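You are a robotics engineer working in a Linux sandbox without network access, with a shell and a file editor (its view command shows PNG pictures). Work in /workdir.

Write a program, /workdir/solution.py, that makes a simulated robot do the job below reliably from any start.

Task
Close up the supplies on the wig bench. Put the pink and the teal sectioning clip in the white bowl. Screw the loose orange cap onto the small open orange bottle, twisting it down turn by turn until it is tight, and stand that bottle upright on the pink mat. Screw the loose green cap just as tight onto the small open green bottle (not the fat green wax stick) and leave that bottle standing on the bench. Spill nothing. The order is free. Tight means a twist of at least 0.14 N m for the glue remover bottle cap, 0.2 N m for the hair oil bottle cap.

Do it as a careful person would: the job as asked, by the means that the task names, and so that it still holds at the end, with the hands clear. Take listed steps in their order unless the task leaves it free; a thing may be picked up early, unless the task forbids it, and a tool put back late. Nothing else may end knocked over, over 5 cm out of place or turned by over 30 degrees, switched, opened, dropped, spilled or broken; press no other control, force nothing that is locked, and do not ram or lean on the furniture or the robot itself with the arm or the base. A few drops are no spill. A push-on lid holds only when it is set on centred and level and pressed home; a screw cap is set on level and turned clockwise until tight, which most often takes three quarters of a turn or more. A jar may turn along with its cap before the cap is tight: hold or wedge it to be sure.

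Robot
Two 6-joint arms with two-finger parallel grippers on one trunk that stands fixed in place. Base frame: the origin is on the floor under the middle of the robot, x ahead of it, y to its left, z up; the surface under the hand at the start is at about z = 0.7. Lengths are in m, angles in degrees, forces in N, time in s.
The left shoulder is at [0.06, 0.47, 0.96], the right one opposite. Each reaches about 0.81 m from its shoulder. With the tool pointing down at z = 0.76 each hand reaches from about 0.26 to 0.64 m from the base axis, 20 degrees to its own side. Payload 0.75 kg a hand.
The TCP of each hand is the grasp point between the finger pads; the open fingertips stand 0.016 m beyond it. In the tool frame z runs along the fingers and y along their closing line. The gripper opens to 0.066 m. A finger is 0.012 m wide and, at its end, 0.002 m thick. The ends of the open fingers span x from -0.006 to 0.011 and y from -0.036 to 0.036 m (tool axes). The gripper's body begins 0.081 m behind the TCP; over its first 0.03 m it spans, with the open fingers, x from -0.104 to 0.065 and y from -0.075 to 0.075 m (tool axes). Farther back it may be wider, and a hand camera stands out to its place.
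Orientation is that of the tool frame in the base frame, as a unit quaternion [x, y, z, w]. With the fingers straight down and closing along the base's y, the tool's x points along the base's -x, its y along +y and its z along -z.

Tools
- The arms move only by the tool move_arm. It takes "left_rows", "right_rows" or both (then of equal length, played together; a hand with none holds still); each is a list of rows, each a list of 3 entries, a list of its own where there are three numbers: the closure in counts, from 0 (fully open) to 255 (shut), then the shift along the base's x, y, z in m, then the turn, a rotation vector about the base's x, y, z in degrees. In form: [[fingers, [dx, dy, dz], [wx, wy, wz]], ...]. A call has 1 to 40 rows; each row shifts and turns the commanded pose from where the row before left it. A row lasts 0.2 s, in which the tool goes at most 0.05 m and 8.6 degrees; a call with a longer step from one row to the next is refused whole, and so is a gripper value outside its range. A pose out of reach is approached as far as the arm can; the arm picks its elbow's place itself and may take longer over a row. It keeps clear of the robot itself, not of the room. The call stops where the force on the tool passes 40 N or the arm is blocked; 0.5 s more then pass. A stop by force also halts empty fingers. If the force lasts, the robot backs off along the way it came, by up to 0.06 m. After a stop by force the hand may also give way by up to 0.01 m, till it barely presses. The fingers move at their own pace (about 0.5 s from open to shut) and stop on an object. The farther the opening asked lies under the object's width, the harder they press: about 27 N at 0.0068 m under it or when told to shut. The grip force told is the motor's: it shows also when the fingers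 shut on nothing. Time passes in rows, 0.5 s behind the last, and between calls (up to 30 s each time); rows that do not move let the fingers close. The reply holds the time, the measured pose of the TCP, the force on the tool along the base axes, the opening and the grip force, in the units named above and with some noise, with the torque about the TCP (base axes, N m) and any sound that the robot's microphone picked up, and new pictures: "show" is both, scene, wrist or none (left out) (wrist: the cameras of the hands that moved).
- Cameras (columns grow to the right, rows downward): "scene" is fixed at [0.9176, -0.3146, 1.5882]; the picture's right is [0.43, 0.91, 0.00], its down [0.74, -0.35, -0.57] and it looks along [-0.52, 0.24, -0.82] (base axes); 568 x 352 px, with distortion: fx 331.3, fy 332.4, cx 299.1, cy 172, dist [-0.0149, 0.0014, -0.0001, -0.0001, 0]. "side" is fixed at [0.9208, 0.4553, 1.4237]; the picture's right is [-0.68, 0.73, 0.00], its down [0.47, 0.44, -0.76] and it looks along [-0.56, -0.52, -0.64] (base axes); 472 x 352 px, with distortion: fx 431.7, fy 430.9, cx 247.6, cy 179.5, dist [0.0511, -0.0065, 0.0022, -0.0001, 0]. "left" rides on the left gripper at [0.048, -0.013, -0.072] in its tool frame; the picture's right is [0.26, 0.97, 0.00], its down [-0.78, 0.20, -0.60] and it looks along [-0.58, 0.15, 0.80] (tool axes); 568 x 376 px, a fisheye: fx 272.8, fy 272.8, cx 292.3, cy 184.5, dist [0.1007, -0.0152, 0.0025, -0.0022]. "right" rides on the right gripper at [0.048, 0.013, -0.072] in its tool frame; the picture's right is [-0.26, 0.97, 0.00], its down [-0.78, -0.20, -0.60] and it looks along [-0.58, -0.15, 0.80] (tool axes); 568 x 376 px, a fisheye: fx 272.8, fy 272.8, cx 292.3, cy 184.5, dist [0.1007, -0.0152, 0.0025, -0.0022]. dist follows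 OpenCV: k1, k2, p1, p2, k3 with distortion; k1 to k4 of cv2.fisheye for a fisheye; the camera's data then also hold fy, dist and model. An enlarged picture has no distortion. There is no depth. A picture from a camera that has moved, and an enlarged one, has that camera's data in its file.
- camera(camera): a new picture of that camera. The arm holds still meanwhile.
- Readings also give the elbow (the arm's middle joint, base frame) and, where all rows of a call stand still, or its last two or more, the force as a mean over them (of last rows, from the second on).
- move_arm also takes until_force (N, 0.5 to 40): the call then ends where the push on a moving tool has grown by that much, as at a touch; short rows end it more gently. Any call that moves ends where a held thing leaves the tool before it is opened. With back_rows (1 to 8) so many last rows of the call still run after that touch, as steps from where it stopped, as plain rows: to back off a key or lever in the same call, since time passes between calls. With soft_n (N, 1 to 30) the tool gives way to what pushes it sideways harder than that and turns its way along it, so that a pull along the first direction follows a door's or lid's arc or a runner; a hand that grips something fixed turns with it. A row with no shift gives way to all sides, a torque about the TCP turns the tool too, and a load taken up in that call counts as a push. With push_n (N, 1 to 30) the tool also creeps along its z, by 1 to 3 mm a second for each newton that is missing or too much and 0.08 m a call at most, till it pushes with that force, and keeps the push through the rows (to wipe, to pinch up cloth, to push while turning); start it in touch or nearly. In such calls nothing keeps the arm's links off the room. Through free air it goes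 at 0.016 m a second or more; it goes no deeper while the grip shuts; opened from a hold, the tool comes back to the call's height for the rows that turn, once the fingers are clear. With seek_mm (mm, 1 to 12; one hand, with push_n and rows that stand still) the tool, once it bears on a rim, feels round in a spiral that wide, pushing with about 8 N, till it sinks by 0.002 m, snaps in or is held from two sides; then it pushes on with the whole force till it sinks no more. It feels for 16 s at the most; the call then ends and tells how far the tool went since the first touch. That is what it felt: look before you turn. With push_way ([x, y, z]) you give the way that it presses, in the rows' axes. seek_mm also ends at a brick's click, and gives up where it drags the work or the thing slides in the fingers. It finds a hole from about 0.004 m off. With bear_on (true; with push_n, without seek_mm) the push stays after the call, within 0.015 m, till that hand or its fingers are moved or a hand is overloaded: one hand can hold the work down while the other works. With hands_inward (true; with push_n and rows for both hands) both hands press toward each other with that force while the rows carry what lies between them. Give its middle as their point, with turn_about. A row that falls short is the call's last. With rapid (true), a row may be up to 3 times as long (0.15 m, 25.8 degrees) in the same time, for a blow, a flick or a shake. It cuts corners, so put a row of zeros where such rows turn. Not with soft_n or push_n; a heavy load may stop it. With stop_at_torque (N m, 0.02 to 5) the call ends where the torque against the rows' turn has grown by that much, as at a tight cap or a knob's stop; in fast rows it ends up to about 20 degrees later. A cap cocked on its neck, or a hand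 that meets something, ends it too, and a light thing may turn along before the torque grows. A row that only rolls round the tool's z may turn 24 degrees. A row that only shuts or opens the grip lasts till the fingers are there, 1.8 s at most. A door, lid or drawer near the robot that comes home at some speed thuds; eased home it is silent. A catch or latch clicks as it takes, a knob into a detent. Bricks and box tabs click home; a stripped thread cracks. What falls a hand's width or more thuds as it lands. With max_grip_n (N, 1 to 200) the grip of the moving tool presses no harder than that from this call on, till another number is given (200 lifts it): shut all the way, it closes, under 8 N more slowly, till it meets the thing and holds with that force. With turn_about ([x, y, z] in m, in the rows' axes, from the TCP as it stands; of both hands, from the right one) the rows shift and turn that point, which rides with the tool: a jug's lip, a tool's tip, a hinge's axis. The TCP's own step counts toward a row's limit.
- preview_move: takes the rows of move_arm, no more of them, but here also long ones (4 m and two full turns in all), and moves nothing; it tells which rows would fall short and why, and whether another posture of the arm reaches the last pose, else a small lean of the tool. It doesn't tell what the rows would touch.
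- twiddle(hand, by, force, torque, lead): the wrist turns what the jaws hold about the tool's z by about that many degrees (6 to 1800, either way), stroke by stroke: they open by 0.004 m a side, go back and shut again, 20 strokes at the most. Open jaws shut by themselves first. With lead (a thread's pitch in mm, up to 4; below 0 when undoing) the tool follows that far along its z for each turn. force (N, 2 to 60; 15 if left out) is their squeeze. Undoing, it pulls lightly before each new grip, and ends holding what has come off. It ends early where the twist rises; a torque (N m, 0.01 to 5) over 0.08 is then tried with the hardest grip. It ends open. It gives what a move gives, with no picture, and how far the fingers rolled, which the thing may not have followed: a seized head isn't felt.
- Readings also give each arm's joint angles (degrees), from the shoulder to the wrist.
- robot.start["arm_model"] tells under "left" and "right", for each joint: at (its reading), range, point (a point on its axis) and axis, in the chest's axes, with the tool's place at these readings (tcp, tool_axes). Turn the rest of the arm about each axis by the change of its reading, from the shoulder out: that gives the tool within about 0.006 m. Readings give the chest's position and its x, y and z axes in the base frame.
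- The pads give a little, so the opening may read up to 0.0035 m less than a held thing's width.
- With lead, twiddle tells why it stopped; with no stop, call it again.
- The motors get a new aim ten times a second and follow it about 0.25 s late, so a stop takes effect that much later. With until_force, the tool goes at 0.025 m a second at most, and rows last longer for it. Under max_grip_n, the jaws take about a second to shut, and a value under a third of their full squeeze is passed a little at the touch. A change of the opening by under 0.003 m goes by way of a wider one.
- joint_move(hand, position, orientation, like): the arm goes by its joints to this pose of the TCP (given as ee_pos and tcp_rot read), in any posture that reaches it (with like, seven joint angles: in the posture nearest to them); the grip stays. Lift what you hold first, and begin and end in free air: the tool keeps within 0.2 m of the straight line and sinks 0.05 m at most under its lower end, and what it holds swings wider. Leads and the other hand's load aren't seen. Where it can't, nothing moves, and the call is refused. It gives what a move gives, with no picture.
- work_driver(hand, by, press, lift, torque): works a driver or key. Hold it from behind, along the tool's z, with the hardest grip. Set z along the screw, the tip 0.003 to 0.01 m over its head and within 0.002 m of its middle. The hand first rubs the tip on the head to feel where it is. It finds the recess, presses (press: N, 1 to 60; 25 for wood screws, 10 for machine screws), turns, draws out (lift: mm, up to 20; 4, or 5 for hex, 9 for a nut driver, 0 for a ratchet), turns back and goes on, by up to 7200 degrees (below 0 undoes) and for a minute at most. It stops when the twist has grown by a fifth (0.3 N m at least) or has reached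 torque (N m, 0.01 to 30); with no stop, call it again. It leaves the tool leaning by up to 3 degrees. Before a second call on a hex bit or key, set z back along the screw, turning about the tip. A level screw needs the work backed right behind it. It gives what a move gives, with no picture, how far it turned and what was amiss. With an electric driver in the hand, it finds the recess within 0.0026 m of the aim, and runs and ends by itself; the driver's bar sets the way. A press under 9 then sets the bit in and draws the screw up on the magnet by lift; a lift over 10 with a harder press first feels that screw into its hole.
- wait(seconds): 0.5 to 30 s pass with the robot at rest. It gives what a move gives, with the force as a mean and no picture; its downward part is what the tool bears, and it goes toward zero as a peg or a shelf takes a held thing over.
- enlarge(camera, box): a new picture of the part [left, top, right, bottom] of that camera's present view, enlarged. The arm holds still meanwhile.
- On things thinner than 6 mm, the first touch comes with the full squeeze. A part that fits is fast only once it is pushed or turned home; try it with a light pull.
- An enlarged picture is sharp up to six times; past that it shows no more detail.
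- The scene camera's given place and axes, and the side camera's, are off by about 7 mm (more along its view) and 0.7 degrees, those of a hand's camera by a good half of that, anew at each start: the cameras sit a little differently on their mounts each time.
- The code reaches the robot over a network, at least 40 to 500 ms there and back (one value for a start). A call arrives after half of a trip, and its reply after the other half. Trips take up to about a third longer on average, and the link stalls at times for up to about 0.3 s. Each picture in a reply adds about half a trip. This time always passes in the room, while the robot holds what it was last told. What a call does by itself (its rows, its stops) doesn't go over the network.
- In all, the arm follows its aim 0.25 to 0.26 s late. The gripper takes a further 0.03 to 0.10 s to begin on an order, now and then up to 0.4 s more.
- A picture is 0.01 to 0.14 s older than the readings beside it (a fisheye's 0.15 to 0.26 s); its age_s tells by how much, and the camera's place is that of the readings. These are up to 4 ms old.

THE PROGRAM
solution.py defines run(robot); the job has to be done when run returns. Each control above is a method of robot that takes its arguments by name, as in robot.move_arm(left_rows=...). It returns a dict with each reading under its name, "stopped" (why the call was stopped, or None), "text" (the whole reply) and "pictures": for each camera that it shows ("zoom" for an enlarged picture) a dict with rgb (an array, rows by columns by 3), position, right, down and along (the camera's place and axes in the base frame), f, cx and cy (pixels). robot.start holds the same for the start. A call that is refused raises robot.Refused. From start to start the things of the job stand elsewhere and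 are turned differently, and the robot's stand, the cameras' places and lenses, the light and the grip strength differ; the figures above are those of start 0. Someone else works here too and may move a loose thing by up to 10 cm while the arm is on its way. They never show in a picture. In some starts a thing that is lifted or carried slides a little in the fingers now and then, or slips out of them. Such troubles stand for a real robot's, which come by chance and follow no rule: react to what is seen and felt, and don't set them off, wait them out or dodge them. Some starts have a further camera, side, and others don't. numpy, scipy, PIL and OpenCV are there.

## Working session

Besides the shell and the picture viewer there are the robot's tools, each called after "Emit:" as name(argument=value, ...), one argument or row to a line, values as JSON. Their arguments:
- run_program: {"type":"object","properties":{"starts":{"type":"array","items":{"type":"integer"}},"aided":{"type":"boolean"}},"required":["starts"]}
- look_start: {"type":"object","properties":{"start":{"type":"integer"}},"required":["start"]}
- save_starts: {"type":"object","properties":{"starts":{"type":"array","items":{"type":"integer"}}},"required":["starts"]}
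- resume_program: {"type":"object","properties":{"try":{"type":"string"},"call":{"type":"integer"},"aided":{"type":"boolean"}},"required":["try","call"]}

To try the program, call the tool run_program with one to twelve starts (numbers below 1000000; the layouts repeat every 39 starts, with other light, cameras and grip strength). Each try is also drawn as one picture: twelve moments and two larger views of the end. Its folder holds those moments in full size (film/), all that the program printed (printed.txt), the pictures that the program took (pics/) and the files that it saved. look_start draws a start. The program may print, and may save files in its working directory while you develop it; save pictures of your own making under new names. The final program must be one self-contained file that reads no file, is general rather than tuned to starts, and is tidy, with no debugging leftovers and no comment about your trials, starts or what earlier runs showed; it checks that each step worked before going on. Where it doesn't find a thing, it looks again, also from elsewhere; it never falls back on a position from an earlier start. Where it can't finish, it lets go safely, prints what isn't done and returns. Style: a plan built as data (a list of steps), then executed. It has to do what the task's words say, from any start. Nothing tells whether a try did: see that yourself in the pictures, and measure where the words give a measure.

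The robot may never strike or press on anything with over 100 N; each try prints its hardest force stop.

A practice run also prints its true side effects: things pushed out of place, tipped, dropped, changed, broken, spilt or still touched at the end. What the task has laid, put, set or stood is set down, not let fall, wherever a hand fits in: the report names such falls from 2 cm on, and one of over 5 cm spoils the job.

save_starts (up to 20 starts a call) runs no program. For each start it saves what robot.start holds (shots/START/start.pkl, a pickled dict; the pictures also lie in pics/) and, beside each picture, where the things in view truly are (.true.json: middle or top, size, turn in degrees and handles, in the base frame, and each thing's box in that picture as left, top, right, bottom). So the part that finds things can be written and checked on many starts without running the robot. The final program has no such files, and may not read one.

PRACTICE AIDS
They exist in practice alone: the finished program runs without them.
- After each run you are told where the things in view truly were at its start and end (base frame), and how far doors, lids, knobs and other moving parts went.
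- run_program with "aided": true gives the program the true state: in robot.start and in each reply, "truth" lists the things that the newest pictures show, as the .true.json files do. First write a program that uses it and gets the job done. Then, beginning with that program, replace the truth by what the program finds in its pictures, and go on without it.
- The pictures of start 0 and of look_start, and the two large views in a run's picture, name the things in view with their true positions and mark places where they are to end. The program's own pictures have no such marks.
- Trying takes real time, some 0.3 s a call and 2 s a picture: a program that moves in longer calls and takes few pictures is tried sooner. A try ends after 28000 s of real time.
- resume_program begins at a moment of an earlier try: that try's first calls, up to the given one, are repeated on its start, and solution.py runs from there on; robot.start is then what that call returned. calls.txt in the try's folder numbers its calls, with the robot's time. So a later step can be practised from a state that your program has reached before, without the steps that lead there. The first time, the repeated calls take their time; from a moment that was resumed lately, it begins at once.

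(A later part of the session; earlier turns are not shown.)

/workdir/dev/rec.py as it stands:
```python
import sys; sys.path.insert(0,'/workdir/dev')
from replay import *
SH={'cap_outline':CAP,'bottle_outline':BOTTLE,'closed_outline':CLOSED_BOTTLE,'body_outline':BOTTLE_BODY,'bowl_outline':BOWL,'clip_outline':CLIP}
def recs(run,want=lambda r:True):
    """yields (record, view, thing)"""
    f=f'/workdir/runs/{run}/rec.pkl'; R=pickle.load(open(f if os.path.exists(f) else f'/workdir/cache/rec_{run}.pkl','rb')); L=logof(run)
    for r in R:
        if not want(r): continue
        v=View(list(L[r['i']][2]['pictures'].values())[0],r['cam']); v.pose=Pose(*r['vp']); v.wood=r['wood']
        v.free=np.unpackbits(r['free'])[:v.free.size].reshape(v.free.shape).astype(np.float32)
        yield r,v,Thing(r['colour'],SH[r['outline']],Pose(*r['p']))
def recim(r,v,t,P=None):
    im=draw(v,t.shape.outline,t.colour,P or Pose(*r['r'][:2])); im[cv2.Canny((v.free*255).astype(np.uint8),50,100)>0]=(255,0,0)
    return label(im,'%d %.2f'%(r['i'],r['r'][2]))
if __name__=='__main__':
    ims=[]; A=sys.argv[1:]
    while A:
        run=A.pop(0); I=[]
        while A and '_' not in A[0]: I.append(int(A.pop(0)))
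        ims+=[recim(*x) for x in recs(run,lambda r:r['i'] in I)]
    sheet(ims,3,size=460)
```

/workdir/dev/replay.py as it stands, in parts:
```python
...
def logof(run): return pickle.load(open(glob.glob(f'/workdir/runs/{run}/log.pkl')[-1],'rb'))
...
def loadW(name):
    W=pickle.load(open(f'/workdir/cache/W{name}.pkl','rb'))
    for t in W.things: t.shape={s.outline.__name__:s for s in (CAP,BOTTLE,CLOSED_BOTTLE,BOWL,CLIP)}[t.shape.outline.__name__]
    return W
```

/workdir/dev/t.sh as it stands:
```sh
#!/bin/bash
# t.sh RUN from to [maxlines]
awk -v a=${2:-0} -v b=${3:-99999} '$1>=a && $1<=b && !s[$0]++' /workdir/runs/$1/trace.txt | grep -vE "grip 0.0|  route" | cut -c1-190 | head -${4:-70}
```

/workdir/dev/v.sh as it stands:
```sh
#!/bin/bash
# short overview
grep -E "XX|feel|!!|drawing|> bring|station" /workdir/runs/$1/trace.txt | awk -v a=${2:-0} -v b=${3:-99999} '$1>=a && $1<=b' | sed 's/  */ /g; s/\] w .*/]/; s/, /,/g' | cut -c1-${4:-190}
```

Emit:
run_program(
  starts=[102,80,87,95,96,98],
  aided=true,
)

```text
start 102: the program ran to its end; ended at 850 s after 811 calls; force stops 0; side effects: none; picture: runs/031_start102/film.png
truly, at the start (base frame, m): sectioning clip middle [0.512, 0.014, 0.705], turned -65.0 degrees; tint bowl middle [0.339, -0.135, 0.729], turned 43.0 degrees; sectioning clip middle [0.24, -0.208, 0.705], turned 122.0 degrees; glue remover bottle middle [0.653, -0.163, 0.746], turned 57.0 degrees; heat mat top [0.502, -0.46, 0.703], turned 37.0 degrees; hair oil bottle middle [0.449, -0.259, 0.747], turned 116.0 degrees; hot comb cord middle [0.276, -0.422, 0.716]; teal clip jaw middle [0.24, -0.208, 0.712], turned to -0.0 degrees (shut 0.0, open 28.0); hot comb dial middle [0.266, -0.513, 0.732], turned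 to 0.0 degrees (shut 0.0, open 240.0); electric hot comb middle [0.257, -0.53, 0.716], turned -135.0 degrees; silicone heat mat middle [0.502, -0.46, 0.701], turned 37.0 degrees; hair oil bottle cap middle [0.622, -0.269, 0.708], turned -135.0 degrees
truly, at the end (base frame, m): sectioning clip middle [0.33, -0.135, 0.734], turned 62.0 degrees; tint bowl middle [0.341, -0.132, 0.729], turned 45.0 degrees; sectioning clip middle [0.351, -0.128, 0.733], turned -102.0 degrees; glue remover bottle middle [0.497, -0.472, 0.749], turned 72.0 degrees; heat mat top [0.502, -0.46, 0.703], turned 37.0 degrees; hair oil bottle middle [0.456, -0.242, 0.746], turned 120.0 degrees; hair oil bottle cap middle [0.456, -0.242, 0.789], turned -19.0 degrees; glue remover bottle cap middle [0.497, -0.472, 0.791], turned -74.0 degrees; hot comb cord middle [0.274, -0.425, 0.716]; hot comb dial middle [0.266, -0.513, 0.732], turned to 0.0 degrees (shut 0.0, open 240.0); silicone heat mat middle [0.502, -0.46, 0.701], turned 37.0 degrees; electric hot comb middle [0.257, -0.53, 0.716], turned -135.0 degrees; pink clip jaw middle [0.331, -0.132, 0.74], turned to -0.0 degrees (shut 0.0, open 28.0); teal clip jaw middle [0.349, -0.13, 0.739], turned to -0.0 degrees (shut 0.0, open 28.0); edge brush middle [0.644, -0.51, 0.708], turned -125.0 degrees
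truly, parts that move: teal clip jaw turns from 0 (shut) to 28 (open) degrees: -0 at the start, -0 to -0 on the way, -0 at the end; hot comb dial turns from 0 (shut) to 240 (open) degrees: 0 at the start, 0 to 0 on the way, 0 at the end; dryer switch slides from 0 (shut) to 12 (open) mm: 0 at the start, 0 to 0 on the way, 0 at the end; pink clip jaw turns from 0 (shut) to 28 (open) degrees: -0 at the start, -0 to -0 on the way, -0 at the end; black clip jaw turns from 0 (shut) to 28 (open) degrees: -0 at the start, -0 to -0 on the way, -0 at the end; green wax stick twist base turns from 0 (shut) to 540 (open) degrees: -0 at the start, -0 to -0 on the way, -0 at the end; tweezers arm turns from 0 (shut) to 6 (open) degrees: -0 at the start, -0 to -0 on the way, -0 at the end
Trying to put the pink clip in the bowl: the pink clip does not show where it should be.
Done: put the pink clip in the bowl.
Done: put the teal clip in the bowl.
Done: screw the orange cap tight.
Done: stand the orange bottle on the mat.
Done: screw the green cap tight.
Done: leave the green bottle standing near its place.
Twist measured on the orange cap: 0.22 N m.
Twist measured on the green cap: 0.32 N m.

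start 80: the program ran to its end; ended at 741 s after 588 calls; force stops 0; side effects: none; picture: runs/031_start80/film.png
truly, at the start (base frame, m): sectioning clip middle [0.384, 0.215, 0.705], turned -50.0 degrees; tint bowl middle [0.244, 0.124, 0.729], turned -156.0 degrees; sectioning clip middle [0.293, -0.016, 0.705], turned -178.0 degrees; glue remover bottle middle [0.485, 0.276, 0.746], turned 176.0 degrees; heat mat top [0.58, -0.12, 0.703], turned 82.0 degrees; hair oil bottle middle [0.403, 0.053, 0.746], turned -3.0 degrees; teal clip jaw middle [0.294, -0.016, 0.712], turned to -0.0 degrees (shut 0.0, open 28.0); pink clip jaw middle [0.384, 0.215, 0.712], turned to -0.0 degrees (shut 0.0, open 28.0); wax stick cap middle [0.61, 0.33, 0.806], turned -78.0 degrees; black clip jaw middle [0.469, 0.359, 0.712], turned to -0.0 degrees (shut 0.0, open 28.0); hot comb cord middle [0.435, -0.221, 0.718]; sectioning clip middle [0.469, 0.359, 0.705], turned -1.0 degrees; hair oil bottle cap middle [0.53, 0.1, 0.708], turned -90.0 degrees; green hair wax stick middle [0.61, 0.33, 0.758], turned -78.0 degrees; silicone heat mat middle [0.58, -0.12, 0.701], turned 82.0 degrees; glue remover bottle cap middle [0.54, 0.18, 0.708], turned -90.0 degrees
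truly, at the end (base frame, m): sectioning clip middle [0.241, 0.135, 0.734], turned -18.0 degrees; tint bowl middle [0.244, 0.124, 0.729], turned -156.0 degrees; sectioning clip middle [0.257, 0.118, 0.734], turned -149.0 degrees; glue remover bottle middle [0.572, -0.118, 0.749], turned -163.0 degrees; heat mat top [0.58, -0.12, 0.703], turned 82.0 degrees; hair oil bottle middle [0.408, 0.055, 0.746], turned -3.0 degrees; hot comb dial middle [0.453, -0.325, 0.732], turned to 0.0 degrees (shut 0.0, open 240.0); electric hot comb middle [0.459, -0.343, 0.716], turned -90.0 degrees; wax stick cap middle [0.61, 0.33, 0.806], turned -78.0 degrees; black clip jaw middle [0.469, 0.359, 0.712], turned to -0.0 degrees (shut 0.0, open 28.0); sectioning clip middle [0.469, 0.359, 0.705], turned -1.0 degrees; hot comb cord middle [0.432, -0.223, 0.717]; green hair wax stick middle [0.61, 0.33, 0.758], turned -78.0 degrees; hair oil bottle cap middle [0.408, 0.055, 0.789], turned -21.0 degrees; pink clip jaw middle [0.241, 0.13, 0.738], turned to -0.0 degrees (shut 0.0, open 28.0); teal clip jaw middle [0.255, 0.117, 0.74], turned to -0.0 degrees (shut 0.0, open 28.0)
truly, parts that move: teal clip jaw turns from 0 (shut) to 28 (open) degrees: -0 at the start, -0 to -0 on the way, -0 at the end; pink clip jaw turns from 0 (shut) to 28 (open) degrees: -0 at the start, -0 to -0 on the way, -0 at the end; black clip jaw turns from 0 (shut) to 28 (open) degrees: -0 at the start, -0 to -0 on the way, -0 at the end; hot comb dial turns from 0 (shut) to 240 (open) degrees: 0 at the start, 0 to 0 on the way, 0 at the end; green wax stick twist base turns from 0 (shut) to 540 (open) degrees: -0 at the start, -0 to -0 on the way, -0 at the end; dryer switch slides from 0 (shut) to 12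 (open) mm: 0 at the start, 0 to 0 on the way, 0 at the end; tweezers arm turns from 0 (shut) to 6 (open) degrees: -0 at the start, -0 to -0 on the way, -0 at the end
Done: put the pink clip in the bowl.
Done: put the teal clip in the bowl.
Done: screw the orange cap tight.
Done: stand the orange bottle on the mat.
Done: screw the green cap tight.
Done: leave the green bottle standing near its place.
Twist measured on the orange cap: 0.24 N m.
Twist measured on the green cap: 0.35 N m.

start 87: the program ran to its end; ended at 833 s after 594 calls; force stops 0; side effects: none; picture: runs/031_start87/film.png
truly, at the start (base frame, m): sectioning clip middle [0.283, 0.209, 0.705], turned -40.0 degrees; tint bowl middle [0.273, 0.025, 0.729], turned 39.0 degrees; sectioning clip middle [0.41, -0.198, 0.705], turned 112.0 degrees; glue remover bottle middle [0.531, 0.246, 0.746], turned 140.0 degrees; heat mat top [0.63, -0.12, 0.703], turned 82.0 degrees; hair oil bottle middle [0.451, 0.085, 0.746], turned -129.0 degrees; pink clip jaw middle [0.283, 0.209, 0.712], turned to -0.0 degrees (shut 0.0, open 28.0); teal clip jaw middle [0.41, -0.198, 0.712], turned to -0.0 degrees (shut 0.0, open 28.0); black clip jaw middle [0.518, 0.36, 0.712], turned to -0.0 degrees (shut 0.0, open 28.0); wax stick cap middle [0.66, 0.33, 0.806], turned -78.0 degrees; sectioning clip middle [0.519, 0.36, 0.705], turned -1.0 degrees; hot comb cord middle [0.547, -0.192, 0.725]; glue remover bottle cap middle [0.59, 0.18, 0.708], turned -90.0 degrees; hair oil bottle cap middle [0.58, 0.1, 0.708], turned -90.0 degrees; green hair wax stick middle [0.66, 0.33, 0.758], turned -78.0 degrees
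truly, at the end (base frame, m): sectioning clip middle [0.274, 0.044, 0.733], turned -31.0 degrees; tint bowl middle [0.276, 0.036, 0.729], turned 35.0 degrees; sectioning clip middle [0.261, 0.029, 0.735], turned -33.0 degrees; glue remover bottle middle [0.643, -0.184, 0.749], turned 77.0 degrees; heat mat top [0.63, -0.12, 0.703], turned 82.0 degrees; hair oil bottle middle [0.405, -0.012, 0.746], turned -140.0 degrees; hot comb dial middle [0.5, -0.325, 0.732], turned to 0.0 degrees (shut 0.0, open 240.0); electric hot comb middle [0.506, -0.343, 0.716], turned -90.0 degrees; black clip jaw middle [0.518, 0.36, 0.712], turned to -0.0 degrees (shut 0.0, open 28.0); sectioning clip middle [0.519, 0.36, 0.705], turned -1.0 degrees; wax stick cap middle [0.66, 0.33, 0.806], turned -78.0 degrees; hot comb cord middle [0.547, -0.192, 0.725]; tint brush middle [0.483, 0.575, 0.703], turned -87.0 degrees; green hair wax stick middle [0.66, 0.33, 0.758], turned -78.0 degrees; glue remover bottle cap middle [0.643, -0.184, 0.791], turned -74.0 degrees; hot comb plug middle [0.55, -0.6, 0.742], turned -90.0 degrees
truly, parts that move: pink clip jaw turns from 0 (shut) to 28 (open) degrees: -0 at the start, -0 to 0.1 on the way, -0 at the end; teal clip jaw turns from 0 (shut) to 28 (open) degrees: -0 at the start, -0 to 1 on the way, -0 at the end; black clip jaw turns from 0 (shut) to 28 (open) degrees: -0 at the start, -0 to -0 on the way, -0 at the end; green wax stick twist base turns from 0 (shut) to 540 (open) degrees: -0 at the start, -0 to -0 on the way, -0 at the end; hot comb dial turns from 0 (shut) to 240 (open) degrees: 0 at the start, 0 to 0 on the way, 0 at the end; dryer switch slides from 0 (shut) to 12 (open) mm: 0 at the start, 0 to 0 on the way, 0 at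 the end; tweezers arm turns from 0 (shut) to 6 (open) degrees: -0 at the start, -0 to -0 on the way, -0 at the end
Done: put the pink clip in the bowl.
Done: put the teal clip in the bowl.
Done: screw the orange cap tight.
Done: stand the orange bottle on the mat.
Done: screw the green cap tight.
Done: leave the green bottle standing near its place.
Twist measured on the orange cap: 0.25 N m.
Twist measured on the green cap: 0.30 N m.

start 95: the program ran to its end; ended at 654 s after 567 calls; force stops 0; side effects: none; picture: runs/031_start95/film.png
truly, at the start (base frame, m): sectioning clip middle [0.255, 0.27, 0.705], turned 180.0 degrees; tint bowl middle [0.279, 0.018, 0.729], turned -1.0 degrees; sectioning clip middle [0.323, -0.216, 0.705], turned -140.0 degrees; glue remover bottle middle [0.557, 0.225, 0.746], turned 177.0 degrees; heat mat top [0.63, -0.12, 0.703], turned 82.0 degrees; hair oil bottle middle [0.473, 0.068, 0.746], turned -102.0 degrees; wax stick cap middle [0.66, 0.33, 0.806], turned -78.0 degrees; black clip jaw middle [0.518, 0.36, 0.712], turned to -0.0 degrees (shut 0.0, open 28.0); sectioning clip middle [0.519, 0.36, 0.705], turned -1.0 degrees; green hair wax stick middle [0.66, 0.33, 0.758], turned -78.0 degrees; pink clip jaw middle [0.256, 0.27, 0.712], turned to -0.0 degrees (shut 0.0, open 28.0); teal clip jaw middle [0.323, -0.216, 0.712], turned to -0.0 degrees (shut 0.0, open 28.0); glue remover bottle cap middle [0.59, 0.18, 0.708], turned -90.0 degrees; tint brush middle [0.483, 0.575, 0.703], turned -87.0 degrees; green wax stick twist base middle [0.66, 0.33, 0.706], turned to -0.0 degrees (shut 0.0, open 540.0); tail comb middle [0.635, 0.512, 0.702], turned -90.0 degrees
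truly, at the end (base frame, m): sectioning clip middle [0.289, 0.014, 0.733], turned 119.0 degrees; tint bowl middle [0.281, 0.016, 0.729], turned 1.0 degrees; sectioning clip middle [0.267, 0.018, 0.734], turned -62.0 degrees; glue remover bottle middle [0.631, -0.13, 0.749], turned -171.0 degrees; heat mat top [0.63, -0.12, 0.703], turned 82.0 degrees; hair oil bottle middle [0.476, 0.068, 0.746], turned -102.0 degrees; hot comb dial middle [0.5, -0.325, 0.732], turned to 0.0 degrees (shut 0.0, open 240.0); hot comb cord middle [0.447, -0.28, 0.716]; electric hot comb middle [0.507, -0.343, 0.716], turned -90.0 degrees; black clip jaw middle [0.518, 0.36, 0.712], turned to -0.0 degrees (shut 0.0, open 28.0); wax stick cap middle [0.66, 0.33, 0.806], turned -78.0 degrees; sectioning clip middle [0.519, 0.36, 0.705], turned -1.0 degrees; green hair wax stick middle [0.66, 0.33, 0.758], turned -78.0 degrees; hair oil bottle cap middle [0.476, 0.068, 0.789], turned 14.0 degrees; tint brush middle [0.483, 0.575, 0.703], turned -87.0 degrees; hot comb plug middle [0.55, -0.6, 0.742], turned -90.0 degrees
truly, parts that move: black clip jaw turns from 0 (shut) to 28 (open) degrees: -0 at the start, -0 to -0 on the way, -0 at the end; pink clip jaw turns from 0 (shut) to 28 (open) degrees: -0 at the start, -0 to -0 on the way, -0 at the end; teal clip jaw turns from 0 (shut) to 28 (open) degrees: -0 at the start, -0 to -0 on the way, -0 at the end; green wax stick twist base turns from 0 (shut) to 540 (open) degrees: -0 at the start, -0 to -0 on the way, -0 at the end; hot comb dial turns from 0 (shut) to 240 (open) degrees: 0 at the start, 0 to 0 on the way, 0 at the end; dryer switch slides from 0 (shut) to 12 (open) mm: 0 at the start, 0 to 0 on the way, 0 at the end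; tweezers arm turns from 0 (shut) to 6 (open) degrees: -0 at the start, -0 to -0 on the way, -0 at the end
Done: put the pink clip in the bowl.
Done: put the teal clip in the bowl.
Done: screw the orange cap tight.
Done: stand the orange bottle on the mat.
Done: screw the green cap tight.
Done: leave the green bottle standing near its place.
Twist measured on the orange cap: 0.21 N m.
Twist measured on the green cap: 0.30 N m.

start 96: the program ran to its end; ended at 664 s after 604 calls; force stops 0; side effects: none; picture: runs/031_start96/film.png
truly, at the start (base frame, m): sectioning clip middle [0.436, 0.193, 0.705], turned 112.0 degrees; tint bowl middle [0.27, 0.024, 0.729], turned -68.0 degrees; sectioning clip middle [0.332, -0.172, 0.705], turned 94.0 degrees; glue remover bottle middle [0.509, 0.189, 0.746], turned -131.0 degrees; heat mat top [0.63, -0.12, 0.703], turned 82.0 degrees; hair oil bottle middle [0.506, 0.069, 0.746], turned 30.0 degrees; pink clip jaw middle [0.436, 0.193, 0.712], turned to -0.0 degrees (shut 0.0, open 28.0); teal clip jaw middle [0.332, -0.173, 0.712], turned to -0.0 degrees (shut 0.0, open 28.0); hot comb cord middle [0.442, -0.285, 0.717]; glue remover bottle cap middle [0.59, 0.18, 0.708], turned -90.0 degrees; hair oil bottle cap middle [0.58, 0.1, 0.708], turned -90.0 degrees; black clip jaw middle [0.518, 0.36, 0.712], turned to -0.0 degrees (shut 0.0, open 28.0); wax stick cap middle [0.66, 0.33, 0.806], turned -78.0 degrees; sectioning clip middle [0.519, 0.36, 0.705], turned -1.0 degrees; hot comb dial middle [0.5, -0.325, 0.732], turned to 0.0 degrees (shut 0.0, open 240.0); green hair wax stick middle [0.66, 0.33, 0.758], turned -78.0 degrees
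truly, at the end (base frame, m): sectioning clip middle [0.257, 0.033, 0.734], turned 18.0 degrees; tint bowl middle [0.266, 0.026, 0.729], turned -66.0 degrees; sectioning clip middle [0.284, 0.031, 0.735], turned -106.0 degrees; glue remover bottle middle [0.621, -0.119, 0.749], turned -122.0 degrees; heat mat top [0.63, -0.12, 0.703], turned 82.0 degrees; hair oil bottle middle [0.454, 0.046, 0.746], turned 25.0 degrees; hot comb dial middle [0.5, -0.325, 0.732], turned to 0.0 degrees (shut 0.0, open 240.0); hot comb cord middle [0.442, -0.285, 0.716]; black clip jaw middle [0.518, 0.36, 0.712], turned to -0.0 degrees (shut 0.0, open 28.0); electric hot comb middle [0.506, -0.343, 0.716], turned -90.0 degrees; sectioning clip middle [0.519, 0.36, 0.705], turned -1.0 degrees; wax stick cap middle [0.66, 0.33, 0.806], turned -78.0 degrees; tint brush middle [0.483, 0.575, 0.703], turned -87.0 degrees; green hair wax stick middle [0.66, 0.33, 0.758], turned -78.0 degrees; hair oil bottle cap middle [0.454, 0.046, 0.789], turned -6.0 degrees; hot comb plug middle [0.55, -0.6, 0.742], turned -90.0 degrees
truly, parts that move: pink clip jaw turns from 0 (shut) to 28 (open) degrees: -0 at the start, -0 to -0 on the way, -0 at the end; teal clip jaw turns from 0 (shut) to 28 (open) degrees: -0 at the start, -0 to -0 on the way, -0 at the end; black clip jaw turns from 0 (shut) to 28 (open) degrees: -0 at the start, -0 to -0 on the way, -0 at the end; hot comb dial turns from 0 (shut) to 240 (open) degrees: 0 at the start, 0 to 0 on the way, 0 at the end; green wax stick twist base turns from 0 (shut) to 540 (open) degrees: -0 at the start, -0 to -0 on the way, -0 at the end; dryer switch slides from 0 (shut) to 12 (open) mm: 0 at the start, 0 to 0 on the way, 0 at the end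; tweezers arm turns from 0 (shut) to 6 (open) degrees: -0 at the start, -0 to -0 on the way, -0 at the end
Done: put the pink clip in the bowl.
Done: put the teal clip in the bowl.
Done: screw the orange cap tight.
Done: stand the orange bottle on the mat.
Done: screw the green cap tight.
Done: leave the green bottle standing near its place.
Twist measured on the orange cap: 0.23 N m.
Twist measured on the green cap: 0.30 N m.

start 98: the program ran to its end; ended at 881 s after 668 calls; force stops 0; side effects: none; picture: runs/031_start98/film.png
truly, at the start (base frame, m): sectioning clip middle [0.427, 0.272, 0.705], turned 137.0 degrees; tint bowl middle [0.252, -0.012, 0.729], turned -85.0 degrees; sectioning clip middle [0.306, -0.158, 0.705], turned -1.0 degrees; glue remover bottle middle [0.487, 0.124, 0.746], turned 95.0 degrees; heat mat top [0.63, -0.12, 0.703], turned 82.0 degrees; hair oil bottle middle [0.476, 0.04, 0.746], turned -103.0 degrees; pink clip jaw middle [0.427, 0.272, 0.712], turned to -0.0 degrees (shut 0.0, open 28.0); teal clip jaw middle [0.305, -0.158, 0.712], turned to -0.0 degrees (shut 0.0, open 28.0); black clip jaw middle [0.519, 0.359, 0.712], turned to -0.0 degrees (shut 0.0, open 28.0); wax stick cap middle [0.66, 0.33, 0.806], turned -78.0 degrees; sectioning clip middle [0.519, 0.359, 0.705], turned -1.0 degrees; hot comb cord middle [0.441, -0.254, 0.72]; glue remover bottle cap middle [0.59, 0.18, 0.708], turned -90.0 degrees; hair oil bottle cap middle [0.58, 0.1, 0.708], turned -90.0 degrees; green hair wax stick middle [0.66, 0.33, 0.758], turned -78.0 degrees
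truly, at the end (base frame, m): sectioning clip middle [0.266, -0.008, 0.735], turned 155.0 degrees; tint bowl middle [0.255, -0.013, 0.729], turned -81.0 degrees; sectioning clip middle [0.247, -0.018, 0.733], turned -17.0 degrees; glue remover bottle middle [0.627, -0.126, 0.749], turned 106.0 degrees; heat mat top [0.63, -0.12, 0.703], turned 82.0 degrees; hair oil bottle middle [0.432, 0.037, 0.746], turned -109.0 degrees; hot comb dial middle [0.502, -0.325, 0.732], turned to 0.0 degrees (shut 0.0, open 240.0); hot comb cord middle [0.441, -0.254, 0.719]; electric hot comb middle [0.508, -0.343, 0.716], turned -89.0 degrees; black clip jaw middle [0.519, 0.359, 0.712], turned to -0.0 degrees (shut 0.0, open 28.0); sectioning clip middle [0.519, 0.359, 0.705], turned -1.0 degrees; wax stick cap middle [0.66, 0.33, 0.806], turned -78.0 degrees; tint brush middle [0.483, 0.575, 0.703], turned -87.0 degrees; green hair wax stick middle [0.66, 0.33, 0.758], turned -78.0 degrees; hair oil bottle cap middle [0.432, 0.037, 0.789], turned -8.0 degrees; hot comb plug middle [0.55, -0.6, 0.742], turned -90.0 degrees
truly, parts that move: pink clip jaw turns from 0 (shut) to 28 (open) degrees: -0 at the start, -0 to -0 on the way, -0 at the end; teal clip jaw turns from 0 (shut) to 28 (open) degrees: -0 at the start, -0 to -0 on the way, -0 at the end; black clip jaw turns from 0 (shut) to 28 (open) degrees: -0 at the start, -0 to -0 on the way, -0 at the end; hot comb dial turns from 0 (shut) to 240 (open) degrees: 0 at the start, 0 to 0 on the way, 0 at the end; green wax stick twist base turns from 0 (shut) to 540 (open) degrees: -0 at the start, -0 to -0 on the way, -0 at the end; dryer switch slides from 0 (shut) to 12 (open) mm: 0 at the start, 0 to 0 on the way, 0 at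 the end; tweezers arm turns from 0 (shut) to 6 (open) degrees: -0 at the start, -0 to -0 on the way, -0 at the end
Trying to screw the orange cap tight: joint_move was refused: it found no way there; nothing moved.
Done: put the pink clip in the bowl.
Done: put the teal clip in the bowl.
Done: screw the orange cap tight.
Done: stand the orange bottle on the mat.
Done: screw the green cap tight.
Done: leave the green bottle standing near its place.
Twist measured on the orange cap: 0.22 N m.
Twist measured on the green cap: 0.34 N m.
```

```bash
cd /workdir; for r in 031_start102 031_start95 031_start98 030_start55; do echo $r; grep -h twists runs/$r/trace.txt | sed 's/  */ /g; s/, /,/g; s/\] w .*/]/' | cut -c1-200; done; dev/t.sh 031_start98 0 999 | grep -B3 -A3 "XX" | cut -c1-220
```

```text
031_start102
391 twists [0,2,8,1,7,3,4,5,4,5,4,7,1,4,4,7,2,3,4,5,-2,3,5,11,3,4,8]
420 twists [3,4,4,8,8,12,11,6,2,6,8,5,4,4,6,11,4,11]
450 twists [5,6,1,7,10,8,8,11,20,29,30]
675 twists [11,5,4,5,3,6,5,9,4,7,0,7,11,8,9,7,10,9,8,5,13,9,5,12,13,5,9]
716 twists [5,3,2,8,11,9,4,9,9,5,9,9,13,13,10,11,12,11]
744 twists [6,4,2,6,6,5,6,10,18,29,34,46]
031_start95
271 twists [9,3,5,7,4,5,8,4,5,8,7,1,6,5,7,3,1,10,8,8,6,8,12,6,8,10,8]
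302 twists [4,5,6,1,7,6,11,9,4,7,10,5,8,7,7,6,5,5]
319 twists [3,3,5,3,5,14,18,20,28,32]
485 twists [2,1,-2,3,1,2,0,2,1,7,1,8,8,7,3,4,10,11,4,3,1,3,6,6,6,3,1]
518 twists [12,9,6,2,6,4,5,4,10,5,2,6,9,7,1,9,7,10]
542 twists [1,0,8,5,6,13,20,36,38]
031_start98
324 twists [6,7,4,2,5,5,6,6,3,3,2,4,4,5,6,5,6,7,6,5,5,1,2,7,0,3,8]
355 twists [8,-1,5,6,4,9,-1,8,6,9,11,7,7,2,10,2,11,4]
380 twists [11,8,8,9,10,6,6,17,23,27,31]
585 twists [2,0,1,0,0,3,2,-1,6,6,4,4,6,-1,9,4,3,3,3,3,9,4,7,-1,8,6,4]
620 twists [3,5,4,-1,4,2,3,3,1,3,0,4,2,2,0,2,6,5]
642 twists [7,8,7,0,5,5,5,16,27,37,41]
030_start55
507 twists [0,3,1,1,0,-2,3,2,1,5,7,6,10,8,7,5,5,5,7,11,10,7,6,8,8,5,7]
534 twists [0,7,8,5,6,1,10,7,0,6,2,12,6,9,6,4,6,9]
554 twists [3,2,8,8,5,7,11,12,17,25,32]
758 twists [6,6,-1,2,6,2,8,1,3,2,5,2,6,10,5,6,8,4,9,4,8,9,8,11,2,5,10]
790 twists [3,0,11,7,3,5,6,7,3,6,1,6,7,2,5,4,1,5]
813 twists [6,7,0,3,4,5,13,20,23,34,39]
```

```bash
cd /workdir; cat dev/t.sh; grep -a -B4 -A3 "XX" runs/031_start98/trace.txt | cut -c1-220; grep -n -i -B1 -A1 "refus" runs/031_start98/calls.txt | cut -c1-300; grep -l "was refused" runs/*/printed.txt; for r in runs/031*; do dev/v.sh $(basename $r) | grep -E "feel|drawing|!!" | cut -c1-150; done
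```

```text
#!/bin/bash
# t.sh RUN from to [maxlines]
awk -v a=${2:-0} -v b=${3:-99999} '$1>=a && $1<=b && !s[$0]++' /workdir/runs/$1/trace.txt | grep -vE "grip 0.0|  route" | cut -c1-190 | head -${4:-70}
173    fit (0.4122 0.0022 0.7000 y-23 t0) [6] -> [(0.4130 0.0019 0.6993 y-23 t1) 0.932] left orange bottle true [0.405, 0.001, 0.746] y125.0 t0 
173   > take right orange bottle (-0.0079 0.0000 0.0594 y0 l80)
173    grip 0.066 -> None left w0.0657 f0.0 
175    grip 0.066 -> None right w0.0657 f0.1 
175    XX take right orange bottle (-0.0079 0.0000 0.0594 y0 l80) joint_move was refused: it found no way there; nothing moved
175  > start_over
175   grip 0.066 -> None left w0.0657 f0.0 
175   grip 0.066 -> None right w0.0657 f0.1 
runs/018_start12/printed.txt
runs/020_start0/printed.txt
runs/027_start64/printed.txt
runs/029_start74/printed.txt
runs/031_start98/printed.txt
146 drawing teal clip <200> -> [right (-0.0196 -0.0015 0.0185 y-180 l-29) (0.0247 -0.0247 0.0000 y-30 t0)] 3s
170 drawing teal clip <261> -> [right (-0.0356 -0.0015 0.0185 y-180 l-29) (-0.0354 0.0354 0.0000 y30 t0)] 
332 feel (-5.1 -2.8 2.3) (-4.3 -1.9 -0.4) (-2.1 -2.0 -0.2) (-0.3 -0.3 -0.4) (0.7 -0.2 -0.8) (-1.8 1.4 -6.5) (-1.0 1.0 -10.0)
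609 feel (-4.3 -0.7 7.6) (-1.2 -0.7 -0.1) (-1.4 -1.1 -0.1) (-2.2 1.3 -8.1) (-0.5 0.6 -9.9)
69 drawing teal clip <116> -> [right (-0.0015 0.0000 0.0172 y-180 l-15) (0.0500 0.0000 0.0000 y0 t0)] 
222 feel (-5.3 -1.2 2.4) (-3.2 2.4 0.0) (-3.4 1.3 -0.1) (-2.7 2.0 0.1) (-1.4 -0.2 0.0) (-1.5 1.9 0.2) (0.3 -1.7 -4.0) (0.1 0.5 -5.0) (1.9 0.8 -9.6)
459 feel (-5.4 0.4 2.2) (-3.8 2.5 -1.1) (-4.1 -0.5 -2.0) (-1.5 1.3 -2.1) (0.2 -2.4 -4.4) (-0.6 -0.5 -6.4) (0.2 -0.4 -11.6)
202 feel (-5.5 0.8 2.3) (-3.8 1.3 -0.5) (-3.9 0.3 -0.2) (-3.0 1.1 -0.5) (-2.0 -0.3 -0.4) (-0.7 0.6 -0.6) (-0.8 -1.5 -4.2) (-0.5 0.5 -5.6) (1.0 0.6 -9.
462 feel (-6.4 0.6 1.3) (-2.5 1.5 0.8) (-2.4 -0.6 0.7) (-0.5 0.4 -1.9) (-2.4 -1.4 -4.6) (-2.8 -1.4 -9.2)
77 drawing teal clip <128> -> [right (0.0010 0.0000 0.0184 y-180 l0) (0.0091 -0.0338 0.0000 y0 t0)] 
220 feel (-5.8 1.6 4.1) (-4.4 2.6 -0.7) (-2.2 -0.4 -0.6) (-2.1 1.0 -0.8) (-1.2 -0.8 -0.6) (0.0 0.5 -0.9) (0.2 -1.5 -3.3) (-0.1 0.3 -5.2) (0.8 0.7 -10.
427 feel (-5.0 -0.2 3.8) (-4.0 1.9 -0.3) (-3.6 -0.6 -0.1) (-2.6 1.5 -0.1) (-0.7 -1.0 -0.4) (-1.7 0.5 -5.8) (-0.3 0.1 -9.7)
74 drawing teal clip <208> -> [right (0.0390 0.0000 0.0173 y0 l0) (-0.0250 0.0433 0.0000 y0 t0)] 
214 feel (-6.6 0.7 2.3) (-4.7 1.9 -0.9) (-3.7 -1.8 -1.4) (-1.8 2.6 -1.6) (-0.5 0.4 -1.6) (0.4 2.7 -1.8) (0.5 -1.6 -4.0) (1.0 0.7 -4.4) (1.4 -1.1 -5.1)
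467 feel (-4.4 0.1 2.3) (-2.9 1.9 -1.4) (-2.1 -2.3 -0.8) (-1.0 2.8 -1.3) (0.1 1.0 -1.3) (0.4 1.2 -1.3) (1.3 -2.7 -2.8) (2.3 -0.0 -3.9) (1.8 -2.4 -5.6)
79 drawing teal clip <116> -> [right (0.0230 0.0000 0.0178 y0 l0) (0.0773 0.0207 0.0000 y30 t0)] 
244 feel (-4.8 1.2 2.5) (-3.2 3.3 -0.8) (-6.4 2.4 -0.8) (-2.9 3.9 -0.7) (-1.5 3.3 -1.0) (-1.0 4.3 -0.7) (0.2 3.8 -1.0) (1.3 4.5 -0.4) (1.9 4.4 -0.7) (
259 feel (-3.3 0.5 3.9) (-3.9 1.8 -0.3) (-0.9 -2.6 -0.3) (-0.5 1.7 -0.6) (1.8 -1.9 -3.2) (-0.2 -0.5 -3.4) (-1.3 -2.0 -9.7) (-0.7 -2.0 -10.0)
530 feel (-5.5 -0.8 3.0) (-3.2 2.3 0.8) (-2.1 0.4 0.6) (-1.5 2.8 0.9) (1.8 -3.2 1.1) (0.9 1.8 -1.1) (-0.4 -0.6 -4.9) (1.4 0.3 -8.5)
```

```bash
cd /workdir; cat > /tmp/t12.py <<'E'
import sys,time; sys.path.insert(0,'/workdir/dev')
from rec import *
W=loadW(55)
for run in ('031_start98','029_start74','027_start64'):
    tr=[l for l in open(f'runs/{run}/trace.txt',errors='ignore') if 'was refused' in l or 'station' in l]; print(*[t[:150] for t in tr],sep='')
    i=int([l for l in tr if 'refused' in l][0].split()[0]); L=logof(run)
    for s in ('left','right'): print(s,L[i][2][s+'_joint angles'],L[i][2][s+'_ee_pos'])
    for k in range(i,i+40):
        if L[k][0]=='joint_move':
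            s=L[k][1]['hand']; print(k,s,L[k-1][2][s+'_joint angles'],np.round(L[k][1]['like']),np.round(L[k][1]['position'],2),'%.1f'%(L[k][2]['clock']-L[k-1][2].get('clock',0))) if s+'_joint angles' in L[k-1][2] else print(k,s,np.round(L[k][1]['like']),np.round(L[k][1]['position'],2))
E
python /tmp/t12.py; sed -n 174,180p runs/031_start98/calls.txt | cut -c1-250
```

```text
140   station orange bottle orange cap 2.96 (0.4122 0.0022 0.7000 y83 t0) holder right 5s
140   station orange bottle orange cap green bottle 2.36 (0.4482 0.0262 0.7000 y72 t0) holder right 5s
175    XX take right orange bottle (-0.0079 0.0000 0.0594 y0 l80) joint_move was refused: it found no way there; nothing moved
183   station orange bottle orange cap 1.91 (0.4111 0.0020 0.7000 y93 t0) holder right 5s
183   station orange bottle orange cap green bottle 1.91 (0.4111 0.0020 0.7000 y93 t0) holder right 3s
438   station green bottle green cap 2.62 (0.4362 0.0382 0.7000 y83 t0) holder right 3s

left [19.6, 1.6, 0.0, 96.2, 0.8, 93.7, 0.4] [0.3655, 0.3582, 1.0215]
right [20.0, 0.5, 0.0, 97.4, 0.5, 92.7, -2.7] [0.3626, -0.3582, 1.0219]
184 right [ 33.  43.   0. 100. -71. -64.  33.] [ 0.41 -0.04  0.86]
130   station orange bottle orange cap 2.58 (0.4362 0.0143 0.7000 y72 t0) holder right 6s
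130   station orange bottle orange cap green bottle 2.58 (0.4362 0.0143 0.7000 y72 t0) holder right 6s
162    XX take right orange bottle (-0.0079 0.0000 0.0594 y0 l80) joint_move was refused: it found no way there; nothing moved
170   station orange bottle orange cap 0.93 (0.4342 0.0146 0.7000 y72 t0) holder right 2s
170   station orange bottle orange cap green bottle 0.93 (0.4342 0.0146 0.7000 y72 t0) holder right 2s
363   station green bottle green cap 2.12 (0.4362 0.0143 0.7000 y72 t0) holder right 4s

left [22.3, -2.2, 0.0, 100.4, -2.7, 90.8, -0.4] [0.3539, 0.3597, 1.0223]
right [19.7, 1.7, 0.0, 95.7, -0.4, 95.2, 1.0] [0.364, -0.3627, 1.0244]
171 right [ 41.  39.   0. 109. -42. -53.  23.] [ 0.42 -0.03  0.86]
96   station orange bottle orange cap 4.43 (0.2682 -0.0697 0.7000 y93 t0) holder right 6s
96   station orange bottle orange cap green bottle 4.43 (0.2682 -0.0697 0.7000 y93 t0) holder right 6s
371   station green bottle green cap 3.32 (0.2682 -0.0697 0.7000 y93 t0) holder right 4s
609   XX screw_on green cap green bottle 0.2 joint_move was refused: it found no way there; nothing moved

left [20.6, -0.6, 0.0, 98.9, 2.1, 93.5, 1.0] [0.3499, 0.3534, 1.022]
right [36.6, 29.4, 0.0, 136.5, -59.7, -70.5, 15.3] [0.2679, -0.1129, 0.8592]
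610 right [36.6, 29.4, 0.0, 136.5, -59.7, -70.5, 15.3] [19. -2.  0. 97.  0. 94.  3.] [ 0.36 -0.36  1.04] 4.2
174 239.2 s joint_move
175 240.2 s move_arm
176 240.7 s camera
177 241.0 s camera
178 243.1 s camera
179 245.2 s enlarge
180 245.7 s enlargeTraceback (most recent call last):
  File "/tmp/t12.py", line 9, in <module>
    if L[k][0]=='joint_move':
       ~^^^
IndexError: list index out of range
```

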